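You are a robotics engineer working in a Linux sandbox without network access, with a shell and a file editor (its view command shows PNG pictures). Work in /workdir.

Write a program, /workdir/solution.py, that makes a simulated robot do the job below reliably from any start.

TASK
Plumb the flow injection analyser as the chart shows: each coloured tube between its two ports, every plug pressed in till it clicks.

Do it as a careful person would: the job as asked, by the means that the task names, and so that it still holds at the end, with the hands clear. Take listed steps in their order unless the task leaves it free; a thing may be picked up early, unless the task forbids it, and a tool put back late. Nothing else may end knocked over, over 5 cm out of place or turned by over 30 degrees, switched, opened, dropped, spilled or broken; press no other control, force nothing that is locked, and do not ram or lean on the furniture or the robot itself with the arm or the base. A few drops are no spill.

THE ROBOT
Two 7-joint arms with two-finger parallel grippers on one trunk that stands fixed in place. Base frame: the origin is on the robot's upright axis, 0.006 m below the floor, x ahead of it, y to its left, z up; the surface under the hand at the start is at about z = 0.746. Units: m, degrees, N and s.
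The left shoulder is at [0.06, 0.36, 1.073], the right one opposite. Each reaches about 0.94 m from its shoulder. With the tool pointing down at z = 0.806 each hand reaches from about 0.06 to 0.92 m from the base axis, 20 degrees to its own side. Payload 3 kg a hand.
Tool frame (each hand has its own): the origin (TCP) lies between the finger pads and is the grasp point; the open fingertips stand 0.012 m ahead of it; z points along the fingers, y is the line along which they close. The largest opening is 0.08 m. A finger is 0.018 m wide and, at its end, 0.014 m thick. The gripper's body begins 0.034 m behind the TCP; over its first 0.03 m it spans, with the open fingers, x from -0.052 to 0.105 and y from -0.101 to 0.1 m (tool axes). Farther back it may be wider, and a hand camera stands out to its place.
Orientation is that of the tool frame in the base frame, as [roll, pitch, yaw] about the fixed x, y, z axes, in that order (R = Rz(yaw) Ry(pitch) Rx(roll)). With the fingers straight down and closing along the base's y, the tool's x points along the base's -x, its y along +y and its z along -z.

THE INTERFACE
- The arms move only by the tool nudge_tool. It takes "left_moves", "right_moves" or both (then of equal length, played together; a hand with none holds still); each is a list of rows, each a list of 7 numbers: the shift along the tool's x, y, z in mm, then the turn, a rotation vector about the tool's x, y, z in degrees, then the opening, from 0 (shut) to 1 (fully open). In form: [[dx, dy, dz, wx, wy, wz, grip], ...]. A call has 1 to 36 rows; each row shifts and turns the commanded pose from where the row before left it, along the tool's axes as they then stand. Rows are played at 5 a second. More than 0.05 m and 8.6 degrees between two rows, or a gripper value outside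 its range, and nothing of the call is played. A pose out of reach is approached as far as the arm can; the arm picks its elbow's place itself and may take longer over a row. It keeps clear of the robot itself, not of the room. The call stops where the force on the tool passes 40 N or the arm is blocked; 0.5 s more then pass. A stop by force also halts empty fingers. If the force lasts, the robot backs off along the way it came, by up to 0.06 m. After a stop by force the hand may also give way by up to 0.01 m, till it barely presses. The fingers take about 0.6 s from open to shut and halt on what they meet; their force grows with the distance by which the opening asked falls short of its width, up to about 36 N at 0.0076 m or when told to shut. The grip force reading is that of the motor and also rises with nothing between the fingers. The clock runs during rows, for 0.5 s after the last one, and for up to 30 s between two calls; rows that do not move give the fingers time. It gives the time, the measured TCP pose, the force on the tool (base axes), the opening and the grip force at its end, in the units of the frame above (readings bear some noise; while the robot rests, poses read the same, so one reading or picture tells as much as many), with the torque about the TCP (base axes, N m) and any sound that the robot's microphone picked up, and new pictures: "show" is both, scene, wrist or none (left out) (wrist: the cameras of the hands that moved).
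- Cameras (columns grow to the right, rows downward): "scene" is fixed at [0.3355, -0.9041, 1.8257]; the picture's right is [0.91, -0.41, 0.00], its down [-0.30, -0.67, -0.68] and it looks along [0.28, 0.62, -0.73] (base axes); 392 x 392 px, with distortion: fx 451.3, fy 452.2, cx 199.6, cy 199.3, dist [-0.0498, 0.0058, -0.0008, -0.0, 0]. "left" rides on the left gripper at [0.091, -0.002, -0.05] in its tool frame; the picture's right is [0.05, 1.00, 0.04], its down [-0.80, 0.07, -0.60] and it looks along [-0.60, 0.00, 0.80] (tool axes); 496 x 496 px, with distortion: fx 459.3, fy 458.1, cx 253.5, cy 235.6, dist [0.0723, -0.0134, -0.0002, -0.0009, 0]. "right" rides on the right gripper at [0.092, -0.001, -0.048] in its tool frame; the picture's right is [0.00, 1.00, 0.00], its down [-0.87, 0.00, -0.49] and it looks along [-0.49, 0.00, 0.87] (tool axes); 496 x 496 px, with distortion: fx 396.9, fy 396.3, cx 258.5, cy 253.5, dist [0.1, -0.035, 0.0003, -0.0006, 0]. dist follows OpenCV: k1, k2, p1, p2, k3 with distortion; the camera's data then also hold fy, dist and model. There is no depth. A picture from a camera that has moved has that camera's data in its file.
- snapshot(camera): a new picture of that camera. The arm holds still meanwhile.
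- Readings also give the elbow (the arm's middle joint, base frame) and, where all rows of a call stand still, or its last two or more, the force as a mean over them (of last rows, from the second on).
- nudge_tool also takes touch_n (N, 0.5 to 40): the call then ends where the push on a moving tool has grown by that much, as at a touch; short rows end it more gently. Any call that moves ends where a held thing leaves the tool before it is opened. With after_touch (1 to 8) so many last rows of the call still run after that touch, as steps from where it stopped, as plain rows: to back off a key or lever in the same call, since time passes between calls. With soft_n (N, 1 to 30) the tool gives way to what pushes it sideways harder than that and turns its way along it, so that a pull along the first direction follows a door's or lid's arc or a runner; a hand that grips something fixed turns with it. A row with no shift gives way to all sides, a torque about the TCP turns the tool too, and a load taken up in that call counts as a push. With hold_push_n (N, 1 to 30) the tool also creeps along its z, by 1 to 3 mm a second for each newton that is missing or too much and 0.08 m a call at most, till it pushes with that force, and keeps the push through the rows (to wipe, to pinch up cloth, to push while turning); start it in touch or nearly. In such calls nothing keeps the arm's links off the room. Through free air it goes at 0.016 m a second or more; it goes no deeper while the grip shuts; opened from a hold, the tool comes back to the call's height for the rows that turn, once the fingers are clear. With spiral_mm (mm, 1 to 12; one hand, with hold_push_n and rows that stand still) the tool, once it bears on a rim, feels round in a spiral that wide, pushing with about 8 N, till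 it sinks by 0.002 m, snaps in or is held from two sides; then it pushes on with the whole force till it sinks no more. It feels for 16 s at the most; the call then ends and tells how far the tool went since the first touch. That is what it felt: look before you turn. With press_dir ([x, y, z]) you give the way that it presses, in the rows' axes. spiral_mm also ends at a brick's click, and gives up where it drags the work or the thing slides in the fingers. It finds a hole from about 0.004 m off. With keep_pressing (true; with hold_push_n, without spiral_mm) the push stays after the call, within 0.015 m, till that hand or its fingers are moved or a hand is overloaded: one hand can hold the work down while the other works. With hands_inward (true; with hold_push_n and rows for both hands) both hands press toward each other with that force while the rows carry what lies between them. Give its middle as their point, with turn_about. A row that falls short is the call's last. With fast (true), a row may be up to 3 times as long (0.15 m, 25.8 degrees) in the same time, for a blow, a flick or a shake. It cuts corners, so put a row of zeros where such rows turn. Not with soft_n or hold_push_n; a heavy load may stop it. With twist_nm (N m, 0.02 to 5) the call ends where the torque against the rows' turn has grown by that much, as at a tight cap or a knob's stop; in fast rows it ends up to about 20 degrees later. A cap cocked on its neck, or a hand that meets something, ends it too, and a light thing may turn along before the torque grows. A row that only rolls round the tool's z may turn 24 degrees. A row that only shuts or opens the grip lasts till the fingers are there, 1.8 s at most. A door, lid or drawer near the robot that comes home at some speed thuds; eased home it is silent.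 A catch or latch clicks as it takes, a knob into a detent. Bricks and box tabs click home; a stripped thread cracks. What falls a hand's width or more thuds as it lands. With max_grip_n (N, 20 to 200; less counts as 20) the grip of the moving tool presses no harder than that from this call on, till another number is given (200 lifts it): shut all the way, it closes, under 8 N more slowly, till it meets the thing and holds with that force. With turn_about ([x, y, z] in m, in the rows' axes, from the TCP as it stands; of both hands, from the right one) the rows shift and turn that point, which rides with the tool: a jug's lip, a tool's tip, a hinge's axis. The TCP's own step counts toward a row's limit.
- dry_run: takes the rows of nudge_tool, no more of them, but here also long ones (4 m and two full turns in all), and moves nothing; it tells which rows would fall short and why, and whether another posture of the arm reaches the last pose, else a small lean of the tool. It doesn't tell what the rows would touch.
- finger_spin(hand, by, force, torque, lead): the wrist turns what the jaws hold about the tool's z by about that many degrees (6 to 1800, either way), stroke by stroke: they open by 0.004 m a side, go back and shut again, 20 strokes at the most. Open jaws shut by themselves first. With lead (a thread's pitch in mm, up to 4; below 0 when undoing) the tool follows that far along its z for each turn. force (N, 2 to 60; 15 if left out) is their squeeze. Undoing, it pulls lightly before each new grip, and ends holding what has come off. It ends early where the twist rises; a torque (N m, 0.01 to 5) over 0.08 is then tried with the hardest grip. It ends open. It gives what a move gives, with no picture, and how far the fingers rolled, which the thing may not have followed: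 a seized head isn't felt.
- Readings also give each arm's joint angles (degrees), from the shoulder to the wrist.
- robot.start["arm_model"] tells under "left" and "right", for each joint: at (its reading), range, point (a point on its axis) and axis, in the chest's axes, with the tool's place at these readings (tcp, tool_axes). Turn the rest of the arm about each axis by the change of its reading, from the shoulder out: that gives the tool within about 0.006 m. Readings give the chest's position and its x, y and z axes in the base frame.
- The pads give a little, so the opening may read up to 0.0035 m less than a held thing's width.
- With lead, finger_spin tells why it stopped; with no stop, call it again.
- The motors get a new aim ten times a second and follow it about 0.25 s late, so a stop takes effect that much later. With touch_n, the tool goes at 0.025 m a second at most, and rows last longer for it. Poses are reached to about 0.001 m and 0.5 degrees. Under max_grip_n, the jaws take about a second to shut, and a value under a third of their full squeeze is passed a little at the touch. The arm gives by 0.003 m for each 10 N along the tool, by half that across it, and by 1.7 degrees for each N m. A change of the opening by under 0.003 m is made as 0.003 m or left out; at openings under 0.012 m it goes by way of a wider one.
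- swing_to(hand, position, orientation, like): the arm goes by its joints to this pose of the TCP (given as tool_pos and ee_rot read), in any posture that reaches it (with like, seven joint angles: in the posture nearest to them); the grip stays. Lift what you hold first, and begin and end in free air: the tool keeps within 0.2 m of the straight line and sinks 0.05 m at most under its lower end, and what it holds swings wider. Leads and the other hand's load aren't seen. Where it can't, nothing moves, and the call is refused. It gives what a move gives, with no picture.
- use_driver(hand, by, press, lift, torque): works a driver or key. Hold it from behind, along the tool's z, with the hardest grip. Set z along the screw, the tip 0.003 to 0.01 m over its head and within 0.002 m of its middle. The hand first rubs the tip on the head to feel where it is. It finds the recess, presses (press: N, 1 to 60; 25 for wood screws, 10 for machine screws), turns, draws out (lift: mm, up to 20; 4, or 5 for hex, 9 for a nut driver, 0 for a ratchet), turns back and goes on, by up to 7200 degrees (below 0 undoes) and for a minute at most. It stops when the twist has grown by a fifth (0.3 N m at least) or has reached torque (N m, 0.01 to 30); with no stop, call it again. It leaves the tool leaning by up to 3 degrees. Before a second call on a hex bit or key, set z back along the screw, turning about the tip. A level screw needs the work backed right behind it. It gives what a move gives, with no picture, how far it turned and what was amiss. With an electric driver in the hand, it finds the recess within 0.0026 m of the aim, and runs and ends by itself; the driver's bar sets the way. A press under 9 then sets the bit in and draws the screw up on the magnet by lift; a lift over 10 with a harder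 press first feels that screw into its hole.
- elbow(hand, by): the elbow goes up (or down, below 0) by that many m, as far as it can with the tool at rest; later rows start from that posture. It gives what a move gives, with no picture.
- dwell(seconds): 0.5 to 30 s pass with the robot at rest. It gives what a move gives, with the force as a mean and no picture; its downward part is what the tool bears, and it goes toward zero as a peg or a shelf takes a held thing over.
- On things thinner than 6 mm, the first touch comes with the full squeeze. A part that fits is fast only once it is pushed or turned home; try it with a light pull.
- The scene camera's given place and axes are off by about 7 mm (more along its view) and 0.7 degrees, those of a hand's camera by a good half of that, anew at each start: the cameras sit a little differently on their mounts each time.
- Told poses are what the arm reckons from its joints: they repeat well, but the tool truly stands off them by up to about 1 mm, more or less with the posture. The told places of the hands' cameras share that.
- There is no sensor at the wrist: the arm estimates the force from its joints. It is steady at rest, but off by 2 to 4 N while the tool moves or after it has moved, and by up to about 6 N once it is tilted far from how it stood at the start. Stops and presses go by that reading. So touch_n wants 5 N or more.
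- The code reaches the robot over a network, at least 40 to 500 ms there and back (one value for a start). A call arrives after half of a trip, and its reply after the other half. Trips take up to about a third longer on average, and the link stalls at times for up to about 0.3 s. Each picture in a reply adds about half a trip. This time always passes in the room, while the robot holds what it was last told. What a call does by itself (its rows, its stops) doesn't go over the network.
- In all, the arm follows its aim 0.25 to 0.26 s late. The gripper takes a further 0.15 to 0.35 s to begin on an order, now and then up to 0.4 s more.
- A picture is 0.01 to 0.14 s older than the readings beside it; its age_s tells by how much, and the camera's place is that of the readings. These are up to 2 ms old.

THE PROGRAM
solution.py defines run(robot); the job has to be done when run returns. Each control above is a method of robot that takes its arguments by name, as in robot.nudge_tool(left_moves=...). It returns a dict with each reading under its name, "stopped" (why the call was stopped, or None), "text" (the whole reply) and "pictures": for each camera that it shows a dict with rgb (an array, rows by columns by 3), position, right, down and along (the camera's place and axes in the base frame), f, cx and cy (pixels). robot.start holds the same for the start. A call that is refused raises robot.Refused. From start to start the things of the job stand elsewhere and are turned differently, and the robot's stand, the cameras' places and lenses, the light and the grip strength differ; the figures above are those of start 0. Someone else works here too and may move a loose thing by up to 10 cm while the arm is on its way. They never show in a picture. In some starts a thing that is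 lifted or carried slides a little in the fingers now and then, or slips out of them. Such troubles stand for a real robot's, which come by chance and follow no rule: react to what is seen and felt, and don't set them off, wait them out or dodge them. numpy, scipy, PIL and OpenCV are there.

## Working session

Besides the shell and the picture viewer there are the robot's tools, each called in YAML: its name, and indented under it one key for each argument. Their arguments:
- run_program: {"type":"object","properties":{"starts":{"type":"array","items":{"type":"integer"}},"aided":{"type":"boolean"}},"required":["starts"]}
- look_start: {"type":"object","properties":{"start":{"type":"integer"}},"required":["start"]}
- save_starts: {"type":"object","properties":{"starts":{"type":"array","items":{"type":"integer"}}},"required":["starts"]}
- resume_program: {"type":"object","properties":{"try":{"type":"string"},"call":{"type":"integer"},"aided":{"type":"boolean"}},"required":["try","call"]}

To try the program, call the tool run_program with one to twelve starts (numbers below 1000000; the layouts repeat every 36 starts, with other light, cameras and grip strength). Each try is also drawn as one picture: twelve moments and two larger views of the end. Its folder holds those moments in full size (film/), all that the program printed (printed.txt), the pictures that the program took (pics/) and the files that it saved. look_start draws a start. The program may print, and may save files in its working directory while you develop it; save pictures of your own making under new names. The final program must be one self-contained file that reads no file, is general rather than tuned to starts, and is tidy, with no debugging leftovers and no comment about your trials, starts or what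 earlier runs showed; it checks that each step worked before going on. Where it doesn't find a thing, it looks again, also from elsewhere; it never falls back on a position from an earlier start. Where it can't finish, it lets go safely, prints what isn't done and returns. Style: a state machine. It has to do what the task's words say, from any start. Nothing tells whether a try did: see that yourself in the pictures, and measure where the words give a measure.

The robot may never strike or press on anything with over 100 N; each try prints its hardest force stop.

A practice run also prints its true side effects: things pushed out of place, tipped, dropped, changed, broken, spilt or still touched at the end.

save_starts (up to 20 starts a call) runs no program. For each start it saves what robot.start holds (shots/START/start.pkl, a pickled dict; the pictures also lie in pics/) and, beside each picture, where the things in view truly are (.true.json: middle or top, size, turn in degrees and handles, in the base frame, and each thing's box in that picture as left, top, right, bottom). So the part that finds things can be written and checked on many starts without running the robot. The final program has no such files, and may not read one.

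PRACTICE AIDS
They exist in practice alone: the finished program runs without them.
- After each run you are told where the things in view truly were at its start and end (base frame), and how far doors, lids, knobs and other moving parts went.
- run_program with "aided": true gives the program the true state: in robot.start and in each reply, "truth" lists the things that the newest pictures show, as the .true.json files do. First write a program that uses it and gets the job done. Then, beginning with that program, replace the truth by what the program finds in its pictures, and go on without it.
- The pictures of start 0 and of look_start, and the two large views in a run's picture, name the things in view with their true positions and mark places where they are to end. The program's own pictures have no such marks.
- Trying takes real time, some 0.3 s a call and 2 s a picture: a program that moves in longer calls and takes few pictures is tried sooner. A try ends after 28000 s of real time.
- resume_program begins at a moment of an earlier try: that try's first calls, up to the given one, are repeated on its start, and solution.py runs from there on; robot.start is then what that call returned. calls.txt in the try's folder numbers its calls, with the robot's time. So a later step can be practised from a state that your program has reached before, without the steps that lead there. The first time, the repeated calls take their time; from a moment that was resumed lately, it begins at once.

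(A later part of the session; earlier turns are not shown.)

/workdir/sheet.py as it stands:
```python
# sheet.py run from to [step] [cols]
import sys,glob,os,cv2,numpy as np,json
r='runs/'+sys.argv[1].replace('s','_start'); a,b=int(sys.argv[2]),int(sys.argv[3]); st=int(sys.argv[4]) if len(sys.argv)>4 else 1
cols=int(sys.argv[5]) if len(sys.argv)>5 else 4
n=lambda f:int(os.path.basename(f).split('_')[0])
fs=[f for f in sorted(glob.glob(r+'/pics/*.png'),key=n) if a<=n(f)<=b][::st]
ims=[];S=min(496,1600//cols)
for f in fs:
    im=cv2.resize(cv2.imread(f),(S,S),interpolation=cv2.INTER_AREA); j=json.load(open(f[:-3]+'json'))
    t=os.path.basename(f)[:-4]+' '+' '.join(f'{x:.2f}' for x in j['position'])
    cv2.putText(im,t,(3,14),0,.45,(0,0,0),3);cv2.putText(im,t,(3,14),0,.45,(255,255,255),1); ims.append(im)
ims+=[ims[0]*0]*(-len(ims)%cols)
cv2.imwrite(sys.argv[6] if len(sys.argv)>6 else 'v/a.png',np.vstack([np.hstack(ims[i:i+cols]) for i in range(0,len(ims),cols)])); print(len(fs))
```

View /workdir/v/a.png

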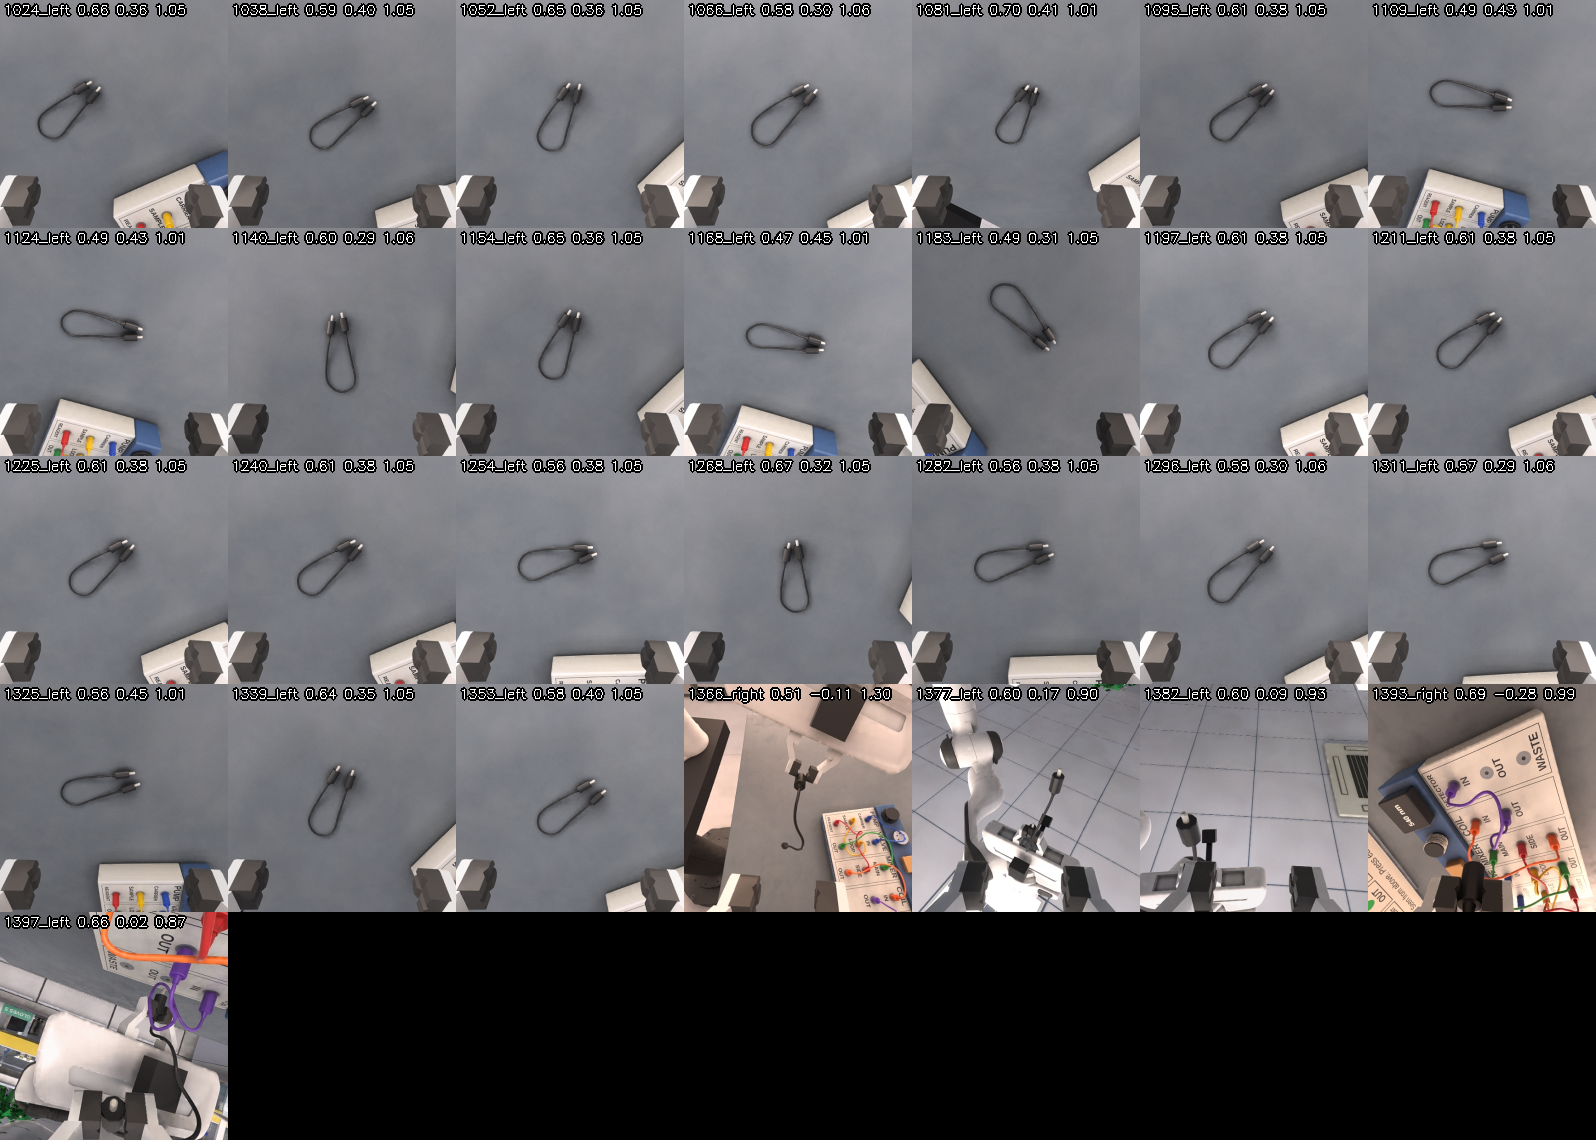

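```bash
cd /workdir && cat > fin2.py <<'E'
# fin2.py glob : per sheet 4 starts x 3 end views
import sys,glob,os,cv2,numpy as np
n=lambda f:int(os.path.basename(f).split('_')[0])
rs=sorted(glob.glob('runs/'+sys.argv[1]),key=lambda s:int(s.split('start')[1]))
for k in range(0,len(rs),4):
    cols=[]
    for r in rs[k:k+4]:
        fs=sorted(glob.glob(r+'/pics/*.png'),key=n)[-3:]
        ims=[cv2.imread(f)[20:460] .copy() for f in fs]
        cv2.putText(ims[0],r[5:],(5,20),0,.7,(255,255,255),2)
        cols.append(np.vstack(ims))
    cv2.imwrite(f'v/e{k//4}.png',np.hstack(cols))
E
python fin2.py '024_start*'
```

```text
(no output)
```

View /workdir/v/e0.png

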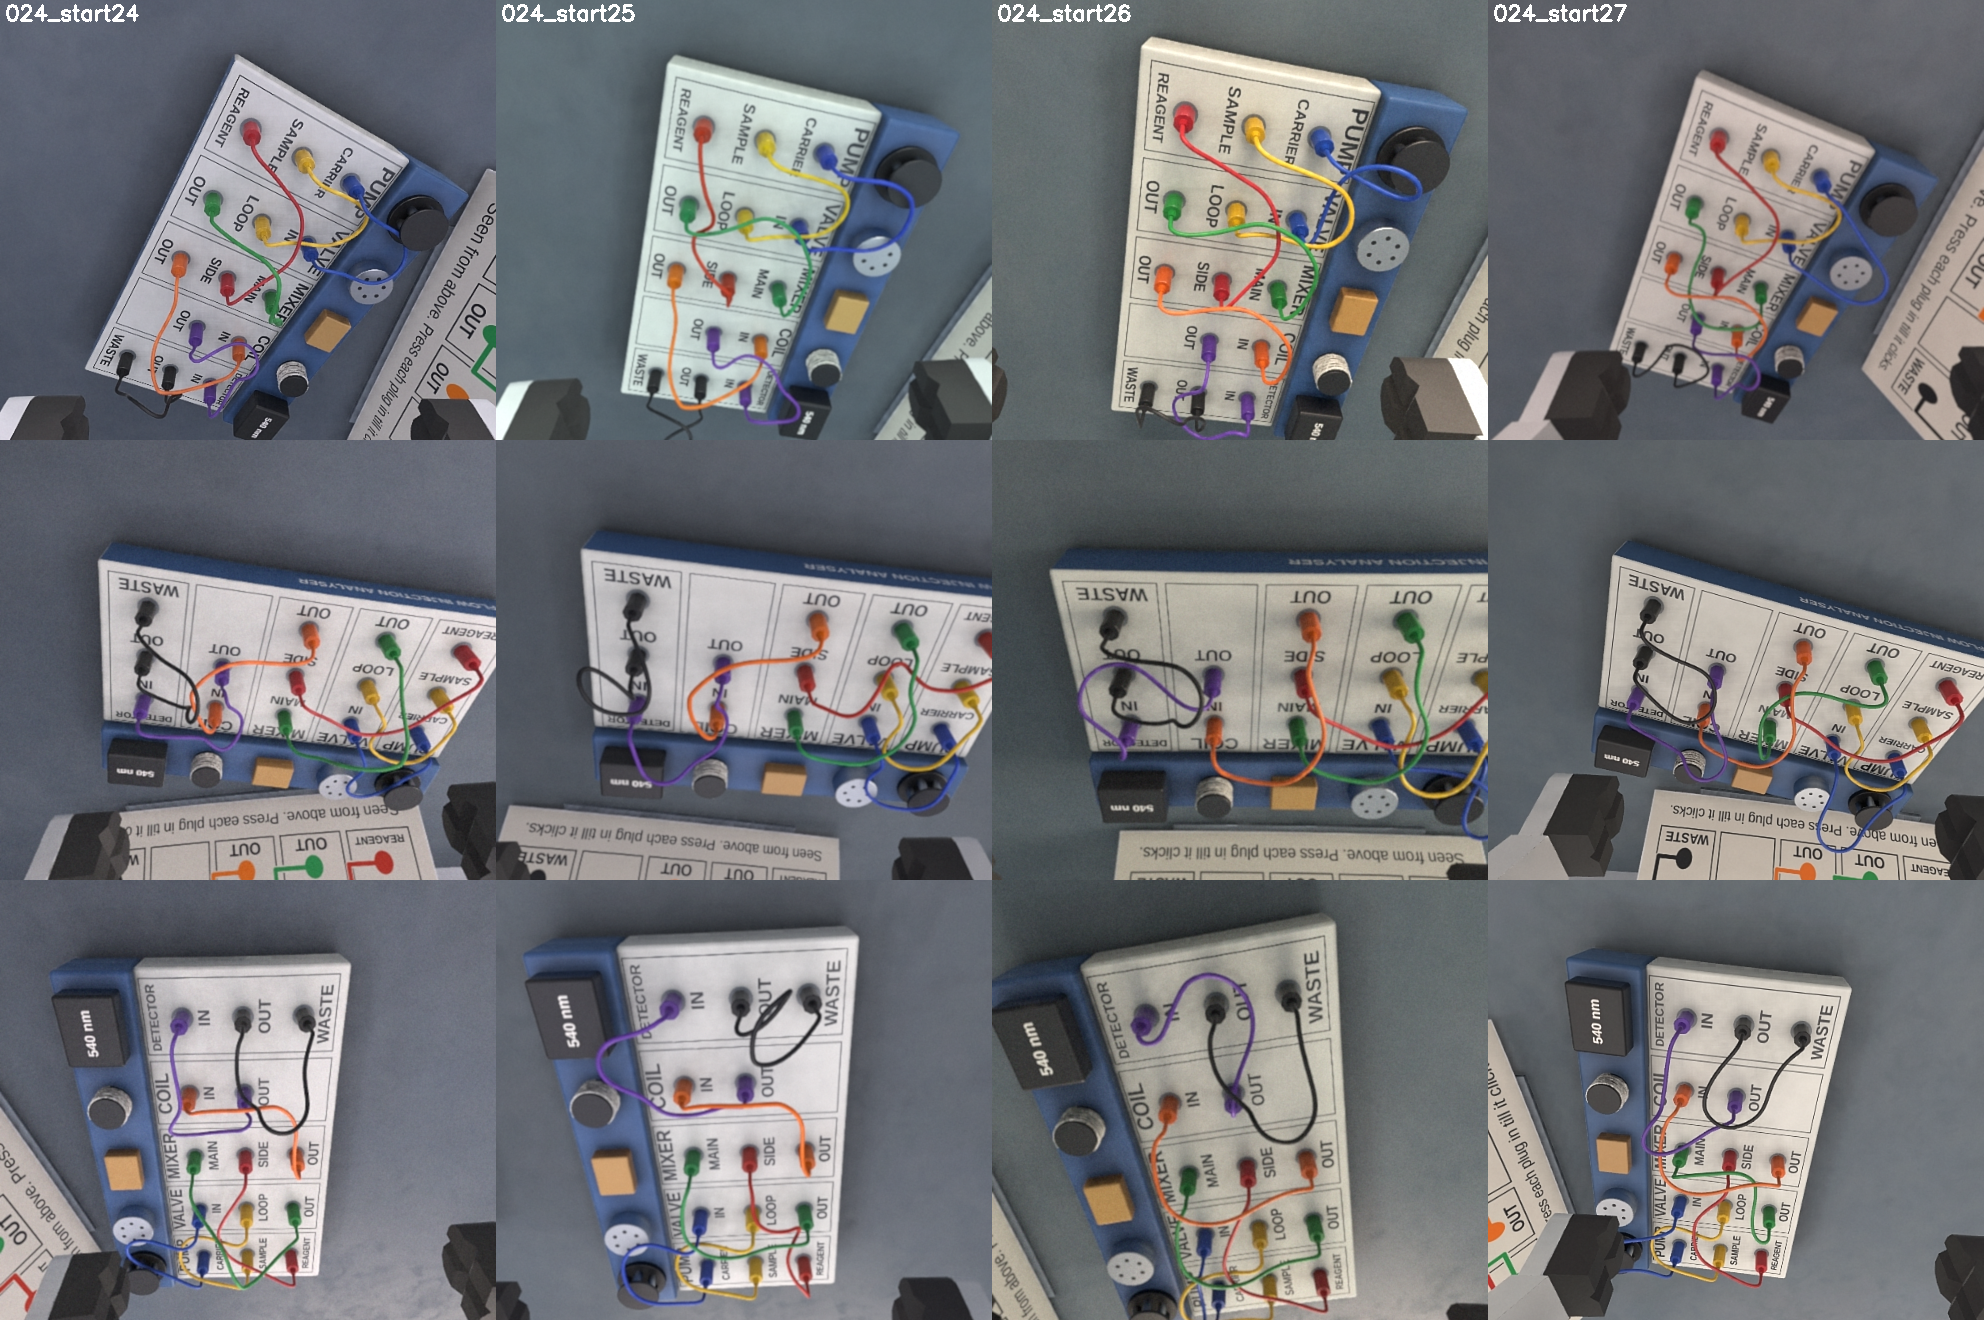

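View /workdir/v/e1.png

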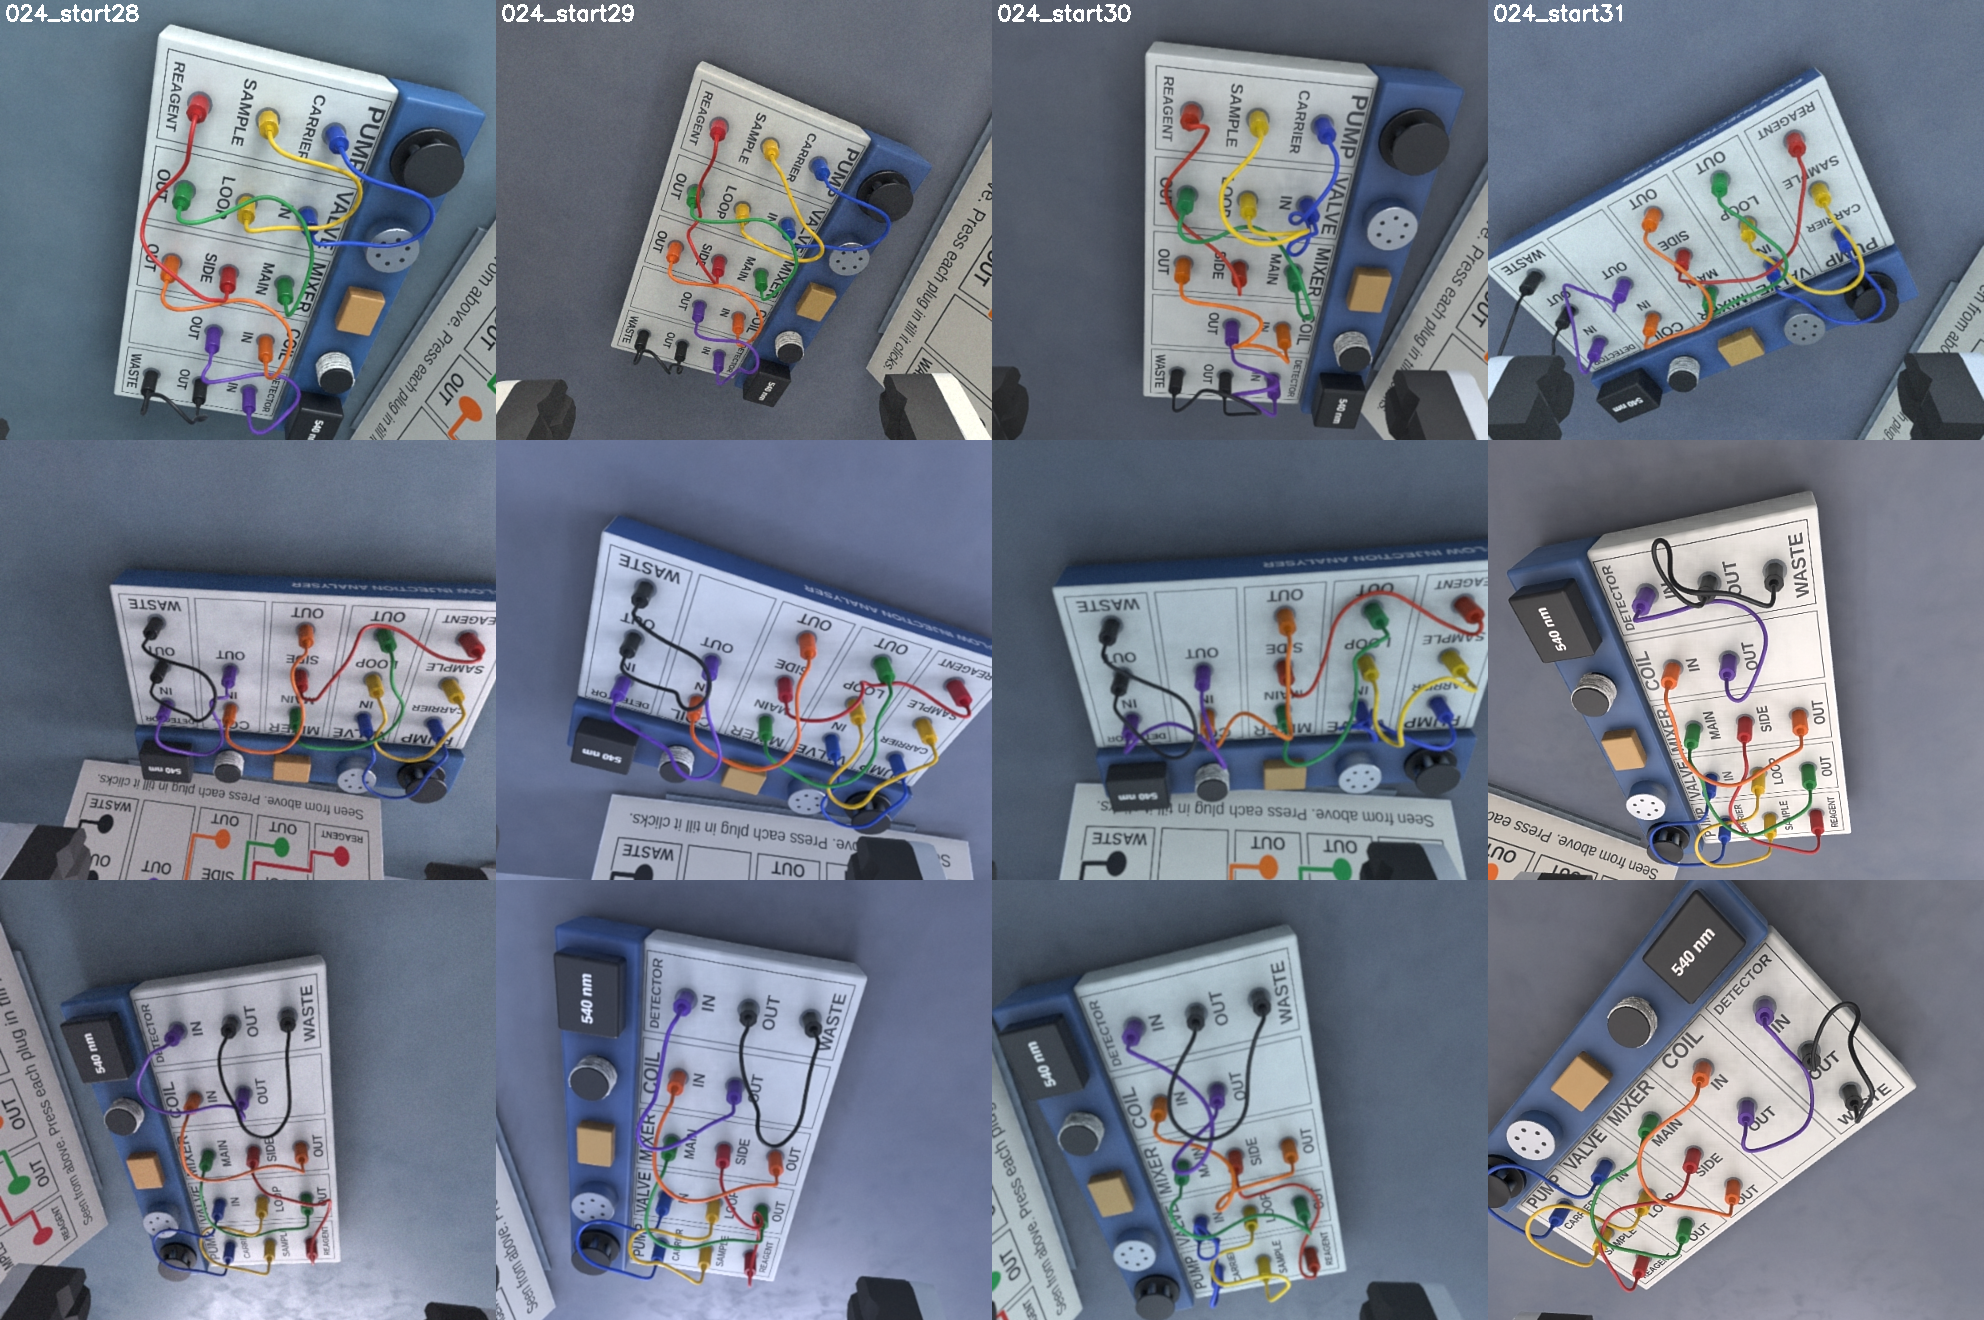

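View /workdir/v/e2.png

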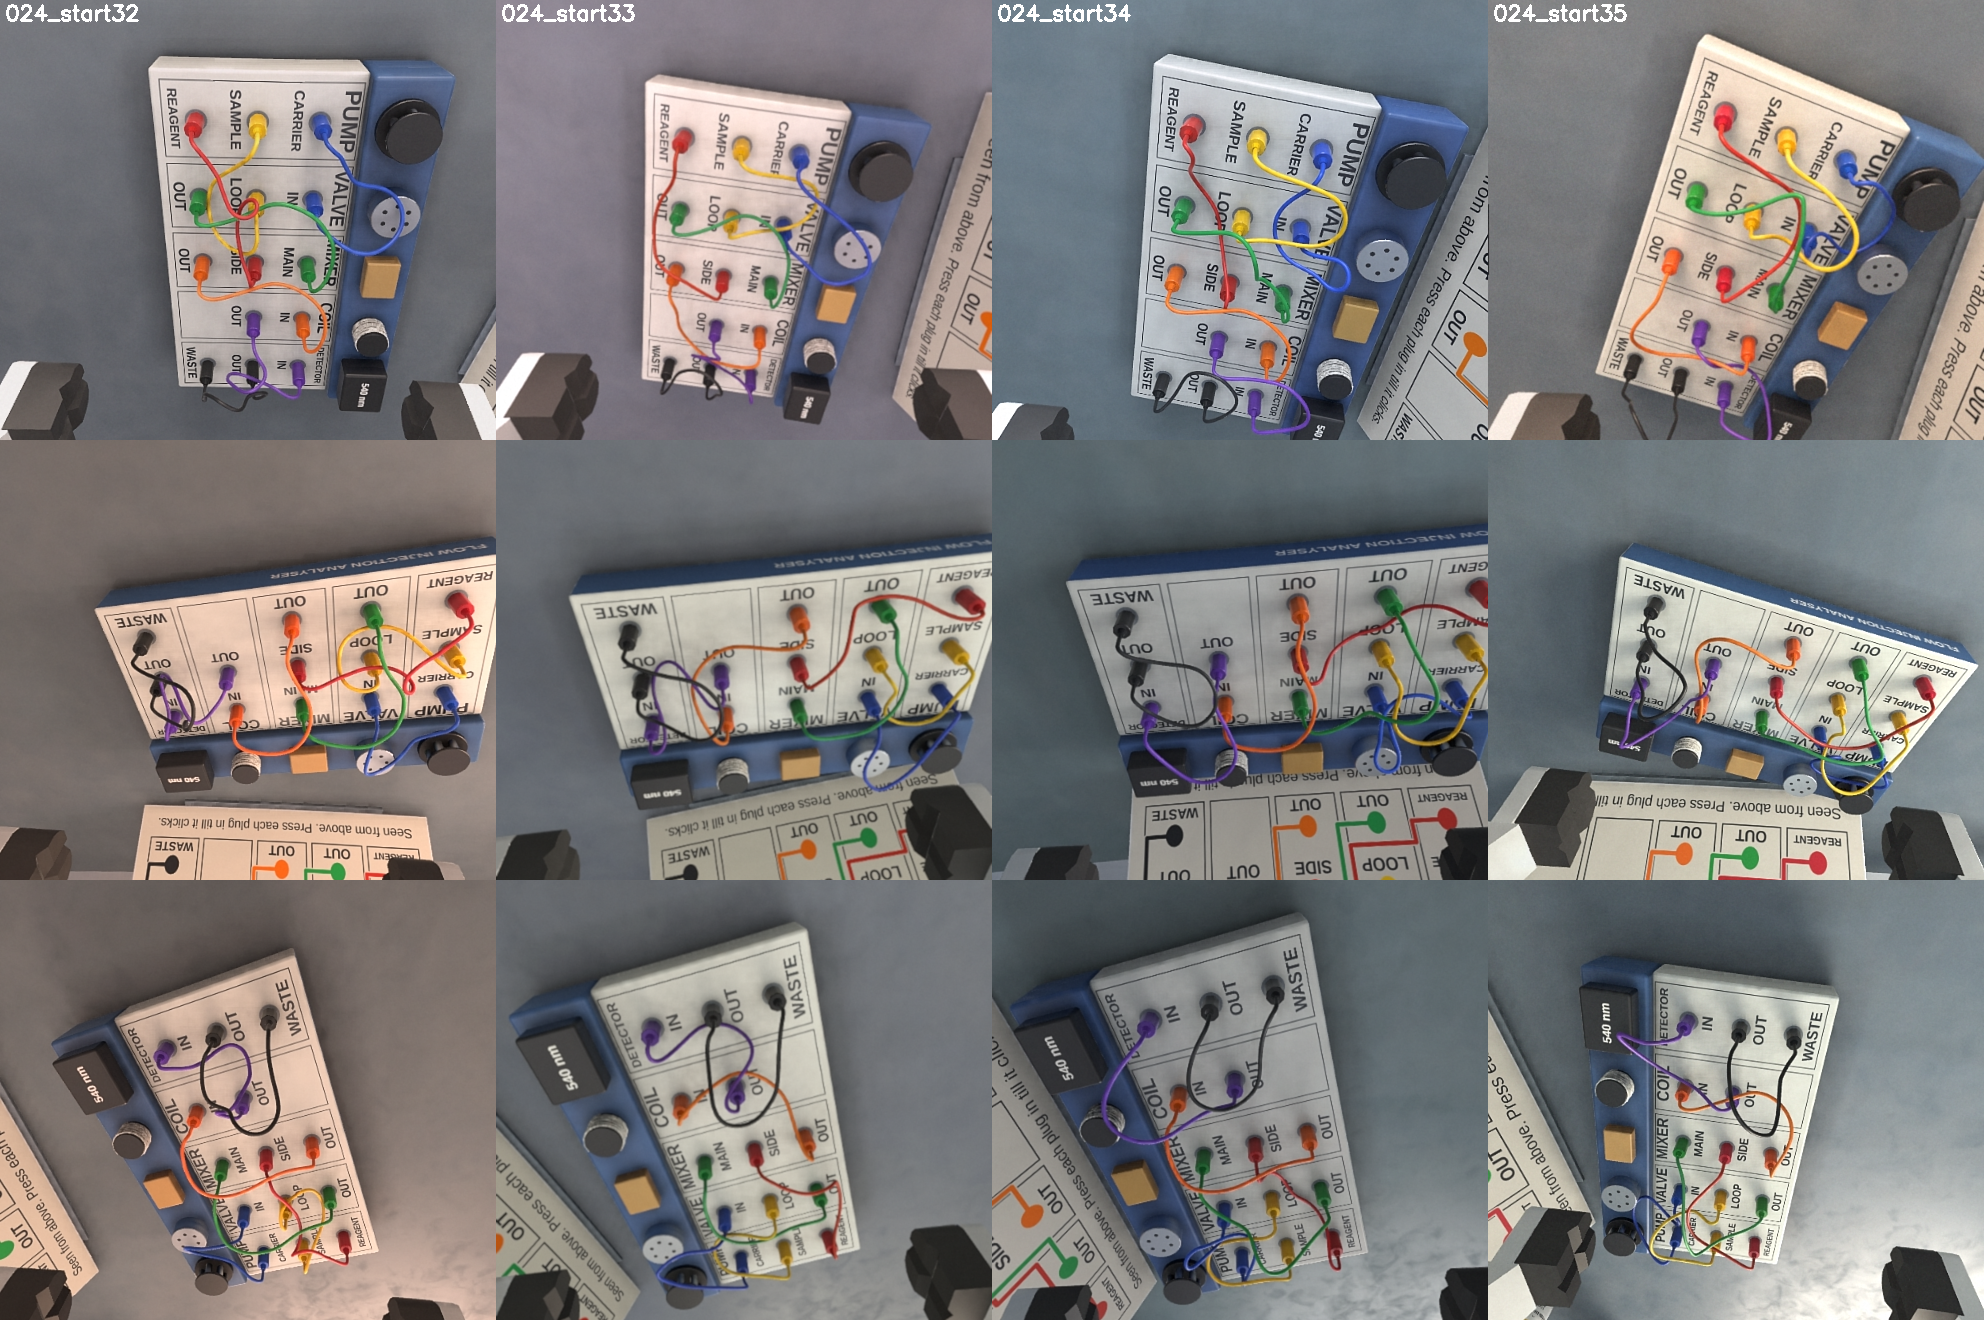

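```bash
cd /workdir && python sheet.py 024s32 1026 1200 2 4; sed -n 965,1010p runs/024_start32/calls.txt | tr '\n' ';'; cat src/z_debug.py; cat build.py; cat x5.py
```

```text
13
965 1900.8 s dwell;966 1902.5 s nudge_tool;967 1905.1 s nudge_tool;968 1906.3 s nudge_tool;969 1908.5 s nudge_tool;970 1911.5 s nudge_tool;971 1911.9 s snapshot;972 1916.0 s nudge_tool;973 1918.4 s nudge_tool;974 1918.9 s snapshot;975 1921.4 s nudge_tool;976 1923.2 s nudge_tool;977 1924.4 s nudge_tool;978 1925.9 s nudge_tool;979 1927.9 s dwell;980 1929.5 s nudge_tool;981 1932.0 s nudge_tool;982 1933.2 s nudge_tool;983 1935.4 s nudge_tool;984 1937.8 s nudge_tool;985 1938.3 s snapshot;986 1941.9 s nudge_tool;987 1944.3 s nudge_tool;988 1944.7 s snapshot;989 1947.3 s nudge_tool;990 1949.0 s nudge_tool;991 1950.2 s nudge_tool;992 1951.7 s nudge_tool;993 1953.7 s dwell;994 1955.4 s nudge_tool;995 1958.0 s nudge_tool;996 1959.2 s nudge_tool;997 1961.3 s nudge_tool;998 1964.5 s nudge_tool;999 1965.0 s snapshot;1000 1969.2 s nudge_tool;1001 1971.6 s nudge_tool;1002 1972.0 s snapshot;1003 1975.3 s nudge_tool;1004 1977.2 s nudge_tool;1005 1978.3 s nudge_tool;1006 1979.9 s nudge_tool;1007 1981.8 s dwell;1008 1983.4 s nudge_tool;1009 1986.0 s nudge_tool;1010 1987.1 s nudge_tool;

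# ======== DEBUG ========
import pickle, time, io, os, traceback, builtins, base64, zlib
np.set_printoptions(precision=4, suppress=True, linewidth=220)
T0 = time.time()
D = dict(calls=0, pics=0, truth=None, job=None, fits=[], steps=0)
def log(*a):
    with open('log.txt', 'a') as f: builtins.print(*a, file=f)
def print(*a):
    D['n'] = D.get('n', 0) + 1; log('!!', *a)
    if 'plumbed' in str(a[0]): builtins.print(*a, f"({D['n'] - 1} setbacks)")
class _P(pickle.Pickler):
    def persistent_id(self, o):
        if isinstance(o, type) and o in (Pose, Panel, Palette, Body, Hold, Seat, Plan, Chain, Fit, View, Witness, Rig, Planner, Stance): return o.__name__
        if o is D.get('robot'): return '_robot'
class _U(pickle.Unpickler):
    def persistent_load(self, n): return D['robot'] if n == '_robot' else globals()[n]
def dump(o, f):
    with open(f, 'wb') as h: _P(h, 4).dump(o)
_call = Rig.call
def call(self, control, **kw):
    r = _call(self, control, **kw); D['calls'] += 1; l = self.reply
    extra = [x[:260] for x in l['text'].split('\n') if not x.startswith(('left_', 'right_', 'chest', 'time')) and 'joints allow' not in x]
    hs = [h for h in HANDS if h + '_moves' in kw or kw.get('hand') == h]
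    log(f"#{D['calls']} t={l['time']} [{time.time()-T0:.0f}s] {control} {max([len(kw.get(h+'_moves',[])) for h in HANDS])}", {k: v for k, v in kw.items() if 'moves' not in k} or '', extra or '')
    if D.get('state') in ('press', 'line_up') and D['job'].plan.fitter in D['job'].holds: log('     to port', (1000 * D['job'].tip_to_port()).round(2))
    for h in hs:
        p = self.pose(h); q = self.chains[h].reach(p)
        log(f"     {h[0]} {p.p} yaw {self.chains[h].yaw(p):.0f} tilt {angle_between(p.R[:,2],-UP):.1f} F{l[h+'_ft_force']} w {l[h+'_width']} g {l[h+'_grasp_force']} q{np.round(l[h+'_joint angles']).astype(int).tolist()} dq {None if q is None else int(np.abs(np.degrees(q)-l[h+'_joint angles']).max())}")
    return r
Rig.call = call
def look(self, hand):
    r = self.robot.snapshot(camera=hand); D['calls'] += 1; D['pics'] += 1
    v = View(r["pictures"][hand], hand, self.fixes[hand], [arm_body(self.chains[e], self.joints(e), self.pose(e), self.width(e)) for e in HANDS]); v.n = D['calls']
    v.state = {k: x for k, x in self.reply.items() if k not in ('pictures', 'arm_model', 'truth', 'text')}; v.truth = r.get('truth')
    b = v.bodies; v.bodies = [Body(x.pose, x.boxes) for x in b]; dump(v, f"v{v.n:04d}.pkl"); v.bodies = b
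    log(f"#{D['calls']} look {hand}")
    return v
Rig.look = look
def note(kind, ws, guess, r, **more):
    if r is None: return log('     ', kind, 'none', [w.view.n for w in ws])
    guess = guess or r.plug
    c = D['job'].colour; tr = [t for w in ws for t in (w.view.truth or []) if t['name'].startswith(f'{c} l')]
    t = min(tr, key=lambda t: norm(t['centre'] - r.plug.p), default=None)
    log(f"     fit{len(D['fits'])} {kind} v{[w.view.n for w in ws]} {r.score:.2f} {r.scores.round(2)} d={(1000*guess.into(r.plug.p)).round(1)} lean={np.degrees(r.plug.R[:,2]@guess.R[:,:2]).round(1)} at {r.plug.p} tilt {angle_between(r.plug.R[:,2],-UP):.1f}",
        '' if t is None else f"TRUE err {(1000*(r.plug.backed(-.0015).p-t['centre'])).round(1)} tilt {t.get('tilt')}")
    D['fits'].append(dict(views=[(w.view.n, w.view.eye) for w in ws], guess=guess, fit=r, colour=c, state=D['state'], kind=kind, **more))
_fit, _locate, _hanging, _lying = fit_plug, locate, find_hanging, find_lying
def fit_plug(ws, guess, spread, seeds=1):
    r = _fit(ws, guess, spread, seeds)
    if spread is SWUNG: note('swung', ws, guess, r, spread=spread, seeds=seeds)
    return r
def locate(ws, guess, spreads, slack):
    r = _locate(ws, guess, spreads, slack); note('locate', ws, guess, r, spread=spreads, slack=slack); return r
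def find_hanging(ws, top):
    r = _hanging(ws, top); note('hang', ws, None, r, top=top); return r
def find_lying(w, *a):
    r = _lying(w, *a)
    if D['state'] == 'pick':
        for x in r: note('lying', [w], None, x)
    return r
_anchor, _track = anchor, track
def anchor(v, *a):
    e = v.eye.p; r = _anchor(v, *a); log('     anchor', r, (1000 * (v.eye.p - e)).round(2)); return r
def track(v, p, *a):
    r = _track(v, p, *a)
    if r is not p: log('     TRACK moved', (1000 * (r.pose.p - p.pose.p)).round(1), round(r.yaw - p.yaw, 2))
    return r
_play = Rig.play
def play(self, steps, **k):
    a = {h: (self.pose(h), self.joints(h)) for h in HANDS}; r = _play(self, steps, **k)
    with open('moves.pkl', 'ab') as f: _P(f, 4).dump((D['calls'], a, steps, {h: (self.pose(h), self.joints(h)) for h in HANDS}, r))
    return r
Rig.play = play
_follow = Rig.follow
def follow(self, goals, pace, **k):
    _follow(self, goals, pace, **k)
    if pace <= SLOW: log('     off', *[((1000 * (self.pose(h).p - p.p)).round(1), (1000 * (self.pose(h).backed(-.03).p - p.backed(-.03).p)).round(1)) for h, p in goals.items()])
Rig.follow = follow
_step = Job.step
def step(self, state):
    D['job'] = self; n = D['state'] = state.__name__
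    if n not in ('choose',):
        log(f"== {self.colour} {n} after call {D['calls']} t={self.rig.reply['time']} holds { {h:(x.kind,(1000*x.grip.p).round(1).tolist(),round(slant_of(x.grip))) for h,x in self.holds.items()} } plan {self.plan and (round(self.plan.cost,1),self.plan.fitter,[(s.port,round(s.yaw),s.slant) for s in self.plan.seats])}")
        rep = self.rig.reply; self.rig.reply = {k: x for k, x in rep.items() if k not in ('pictures', 'arm_model', 'truth')}
        dump((self.__dict__, n), f"s{D['calls']:04d}.pkl"); self.rig.reply = rep
        dump(D['fits'], 'fits.pkl')
    if n == 'press': log('     mouth', self.over_port(0.0).p)
    if STOP(self, n): return None
    return _step(self, state)
Job.step = step
def run(robot):
    D['robot'] = robot
    try:
        if RESUME:
            job = Job.__new__(Job); d, n = _U(io.BytesIO(zlib.decompress(base64.b64decode(RESUME[1])))).load()
            job.__dict__.update(d); job.rig.reply = robot.start; D['calls'] = RESUME[0]; D['job'] = job; D['state'] = 'x'
            state = EXPERIMENT(job) if EXPERIMENT else getattr(job, n)
            while state is not None: state = job.step(state)
        else:
            Job(robot).run()
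    except Exception:
        builtins.print(traceback.format_exc()[-900:]); log(traceback.format_exc())
    dump(D['fits'], 'fits.pkl')
    log('END', time.time() - T0)
STOP = lambda job, n: False
RESUME = EXPERIMENT = None
# usage: build.py [final] [resume RUN CALL] [extra.py ...]
import sys,glob,base64,zlib
a=sys.argv[1:]
s=''.join(open(f).read() for f in sorted(glob.glob('src/[a-y]_*.py')))
if 'final' not in a:
    s+=open('src/z_debug.py').read()
    if 'resume' in a:
        i=a.index('resume');n=int(a[i+2])
        s+=f"RESUME = ({n}, {base64.b64encode(zlib.compress(open(f'{a[i+1]}/s{n:04d}.pkl','rb').read()))!r})\n"
    for f in a:
        if f.endswith('.py'): s+=open(f).read()
        elif '=' in f: s+=f+'\n'
compile(s,'solution.py','exec'); open('solution.py','w').write(s); print(len(s.splitlines()),'lines')
_go = Rig.go
def go(self, *a, **k):
    try: return _go(self, *a, **k)
    finally:
        if D['state'] == 'rise':
            self.look(D['job'].plan.helper); log('     F', self.force('left'), self.force('right'))
Rig.go = go
STOP = lambda j, n: n in ('take_stock', 'hand_over')
```

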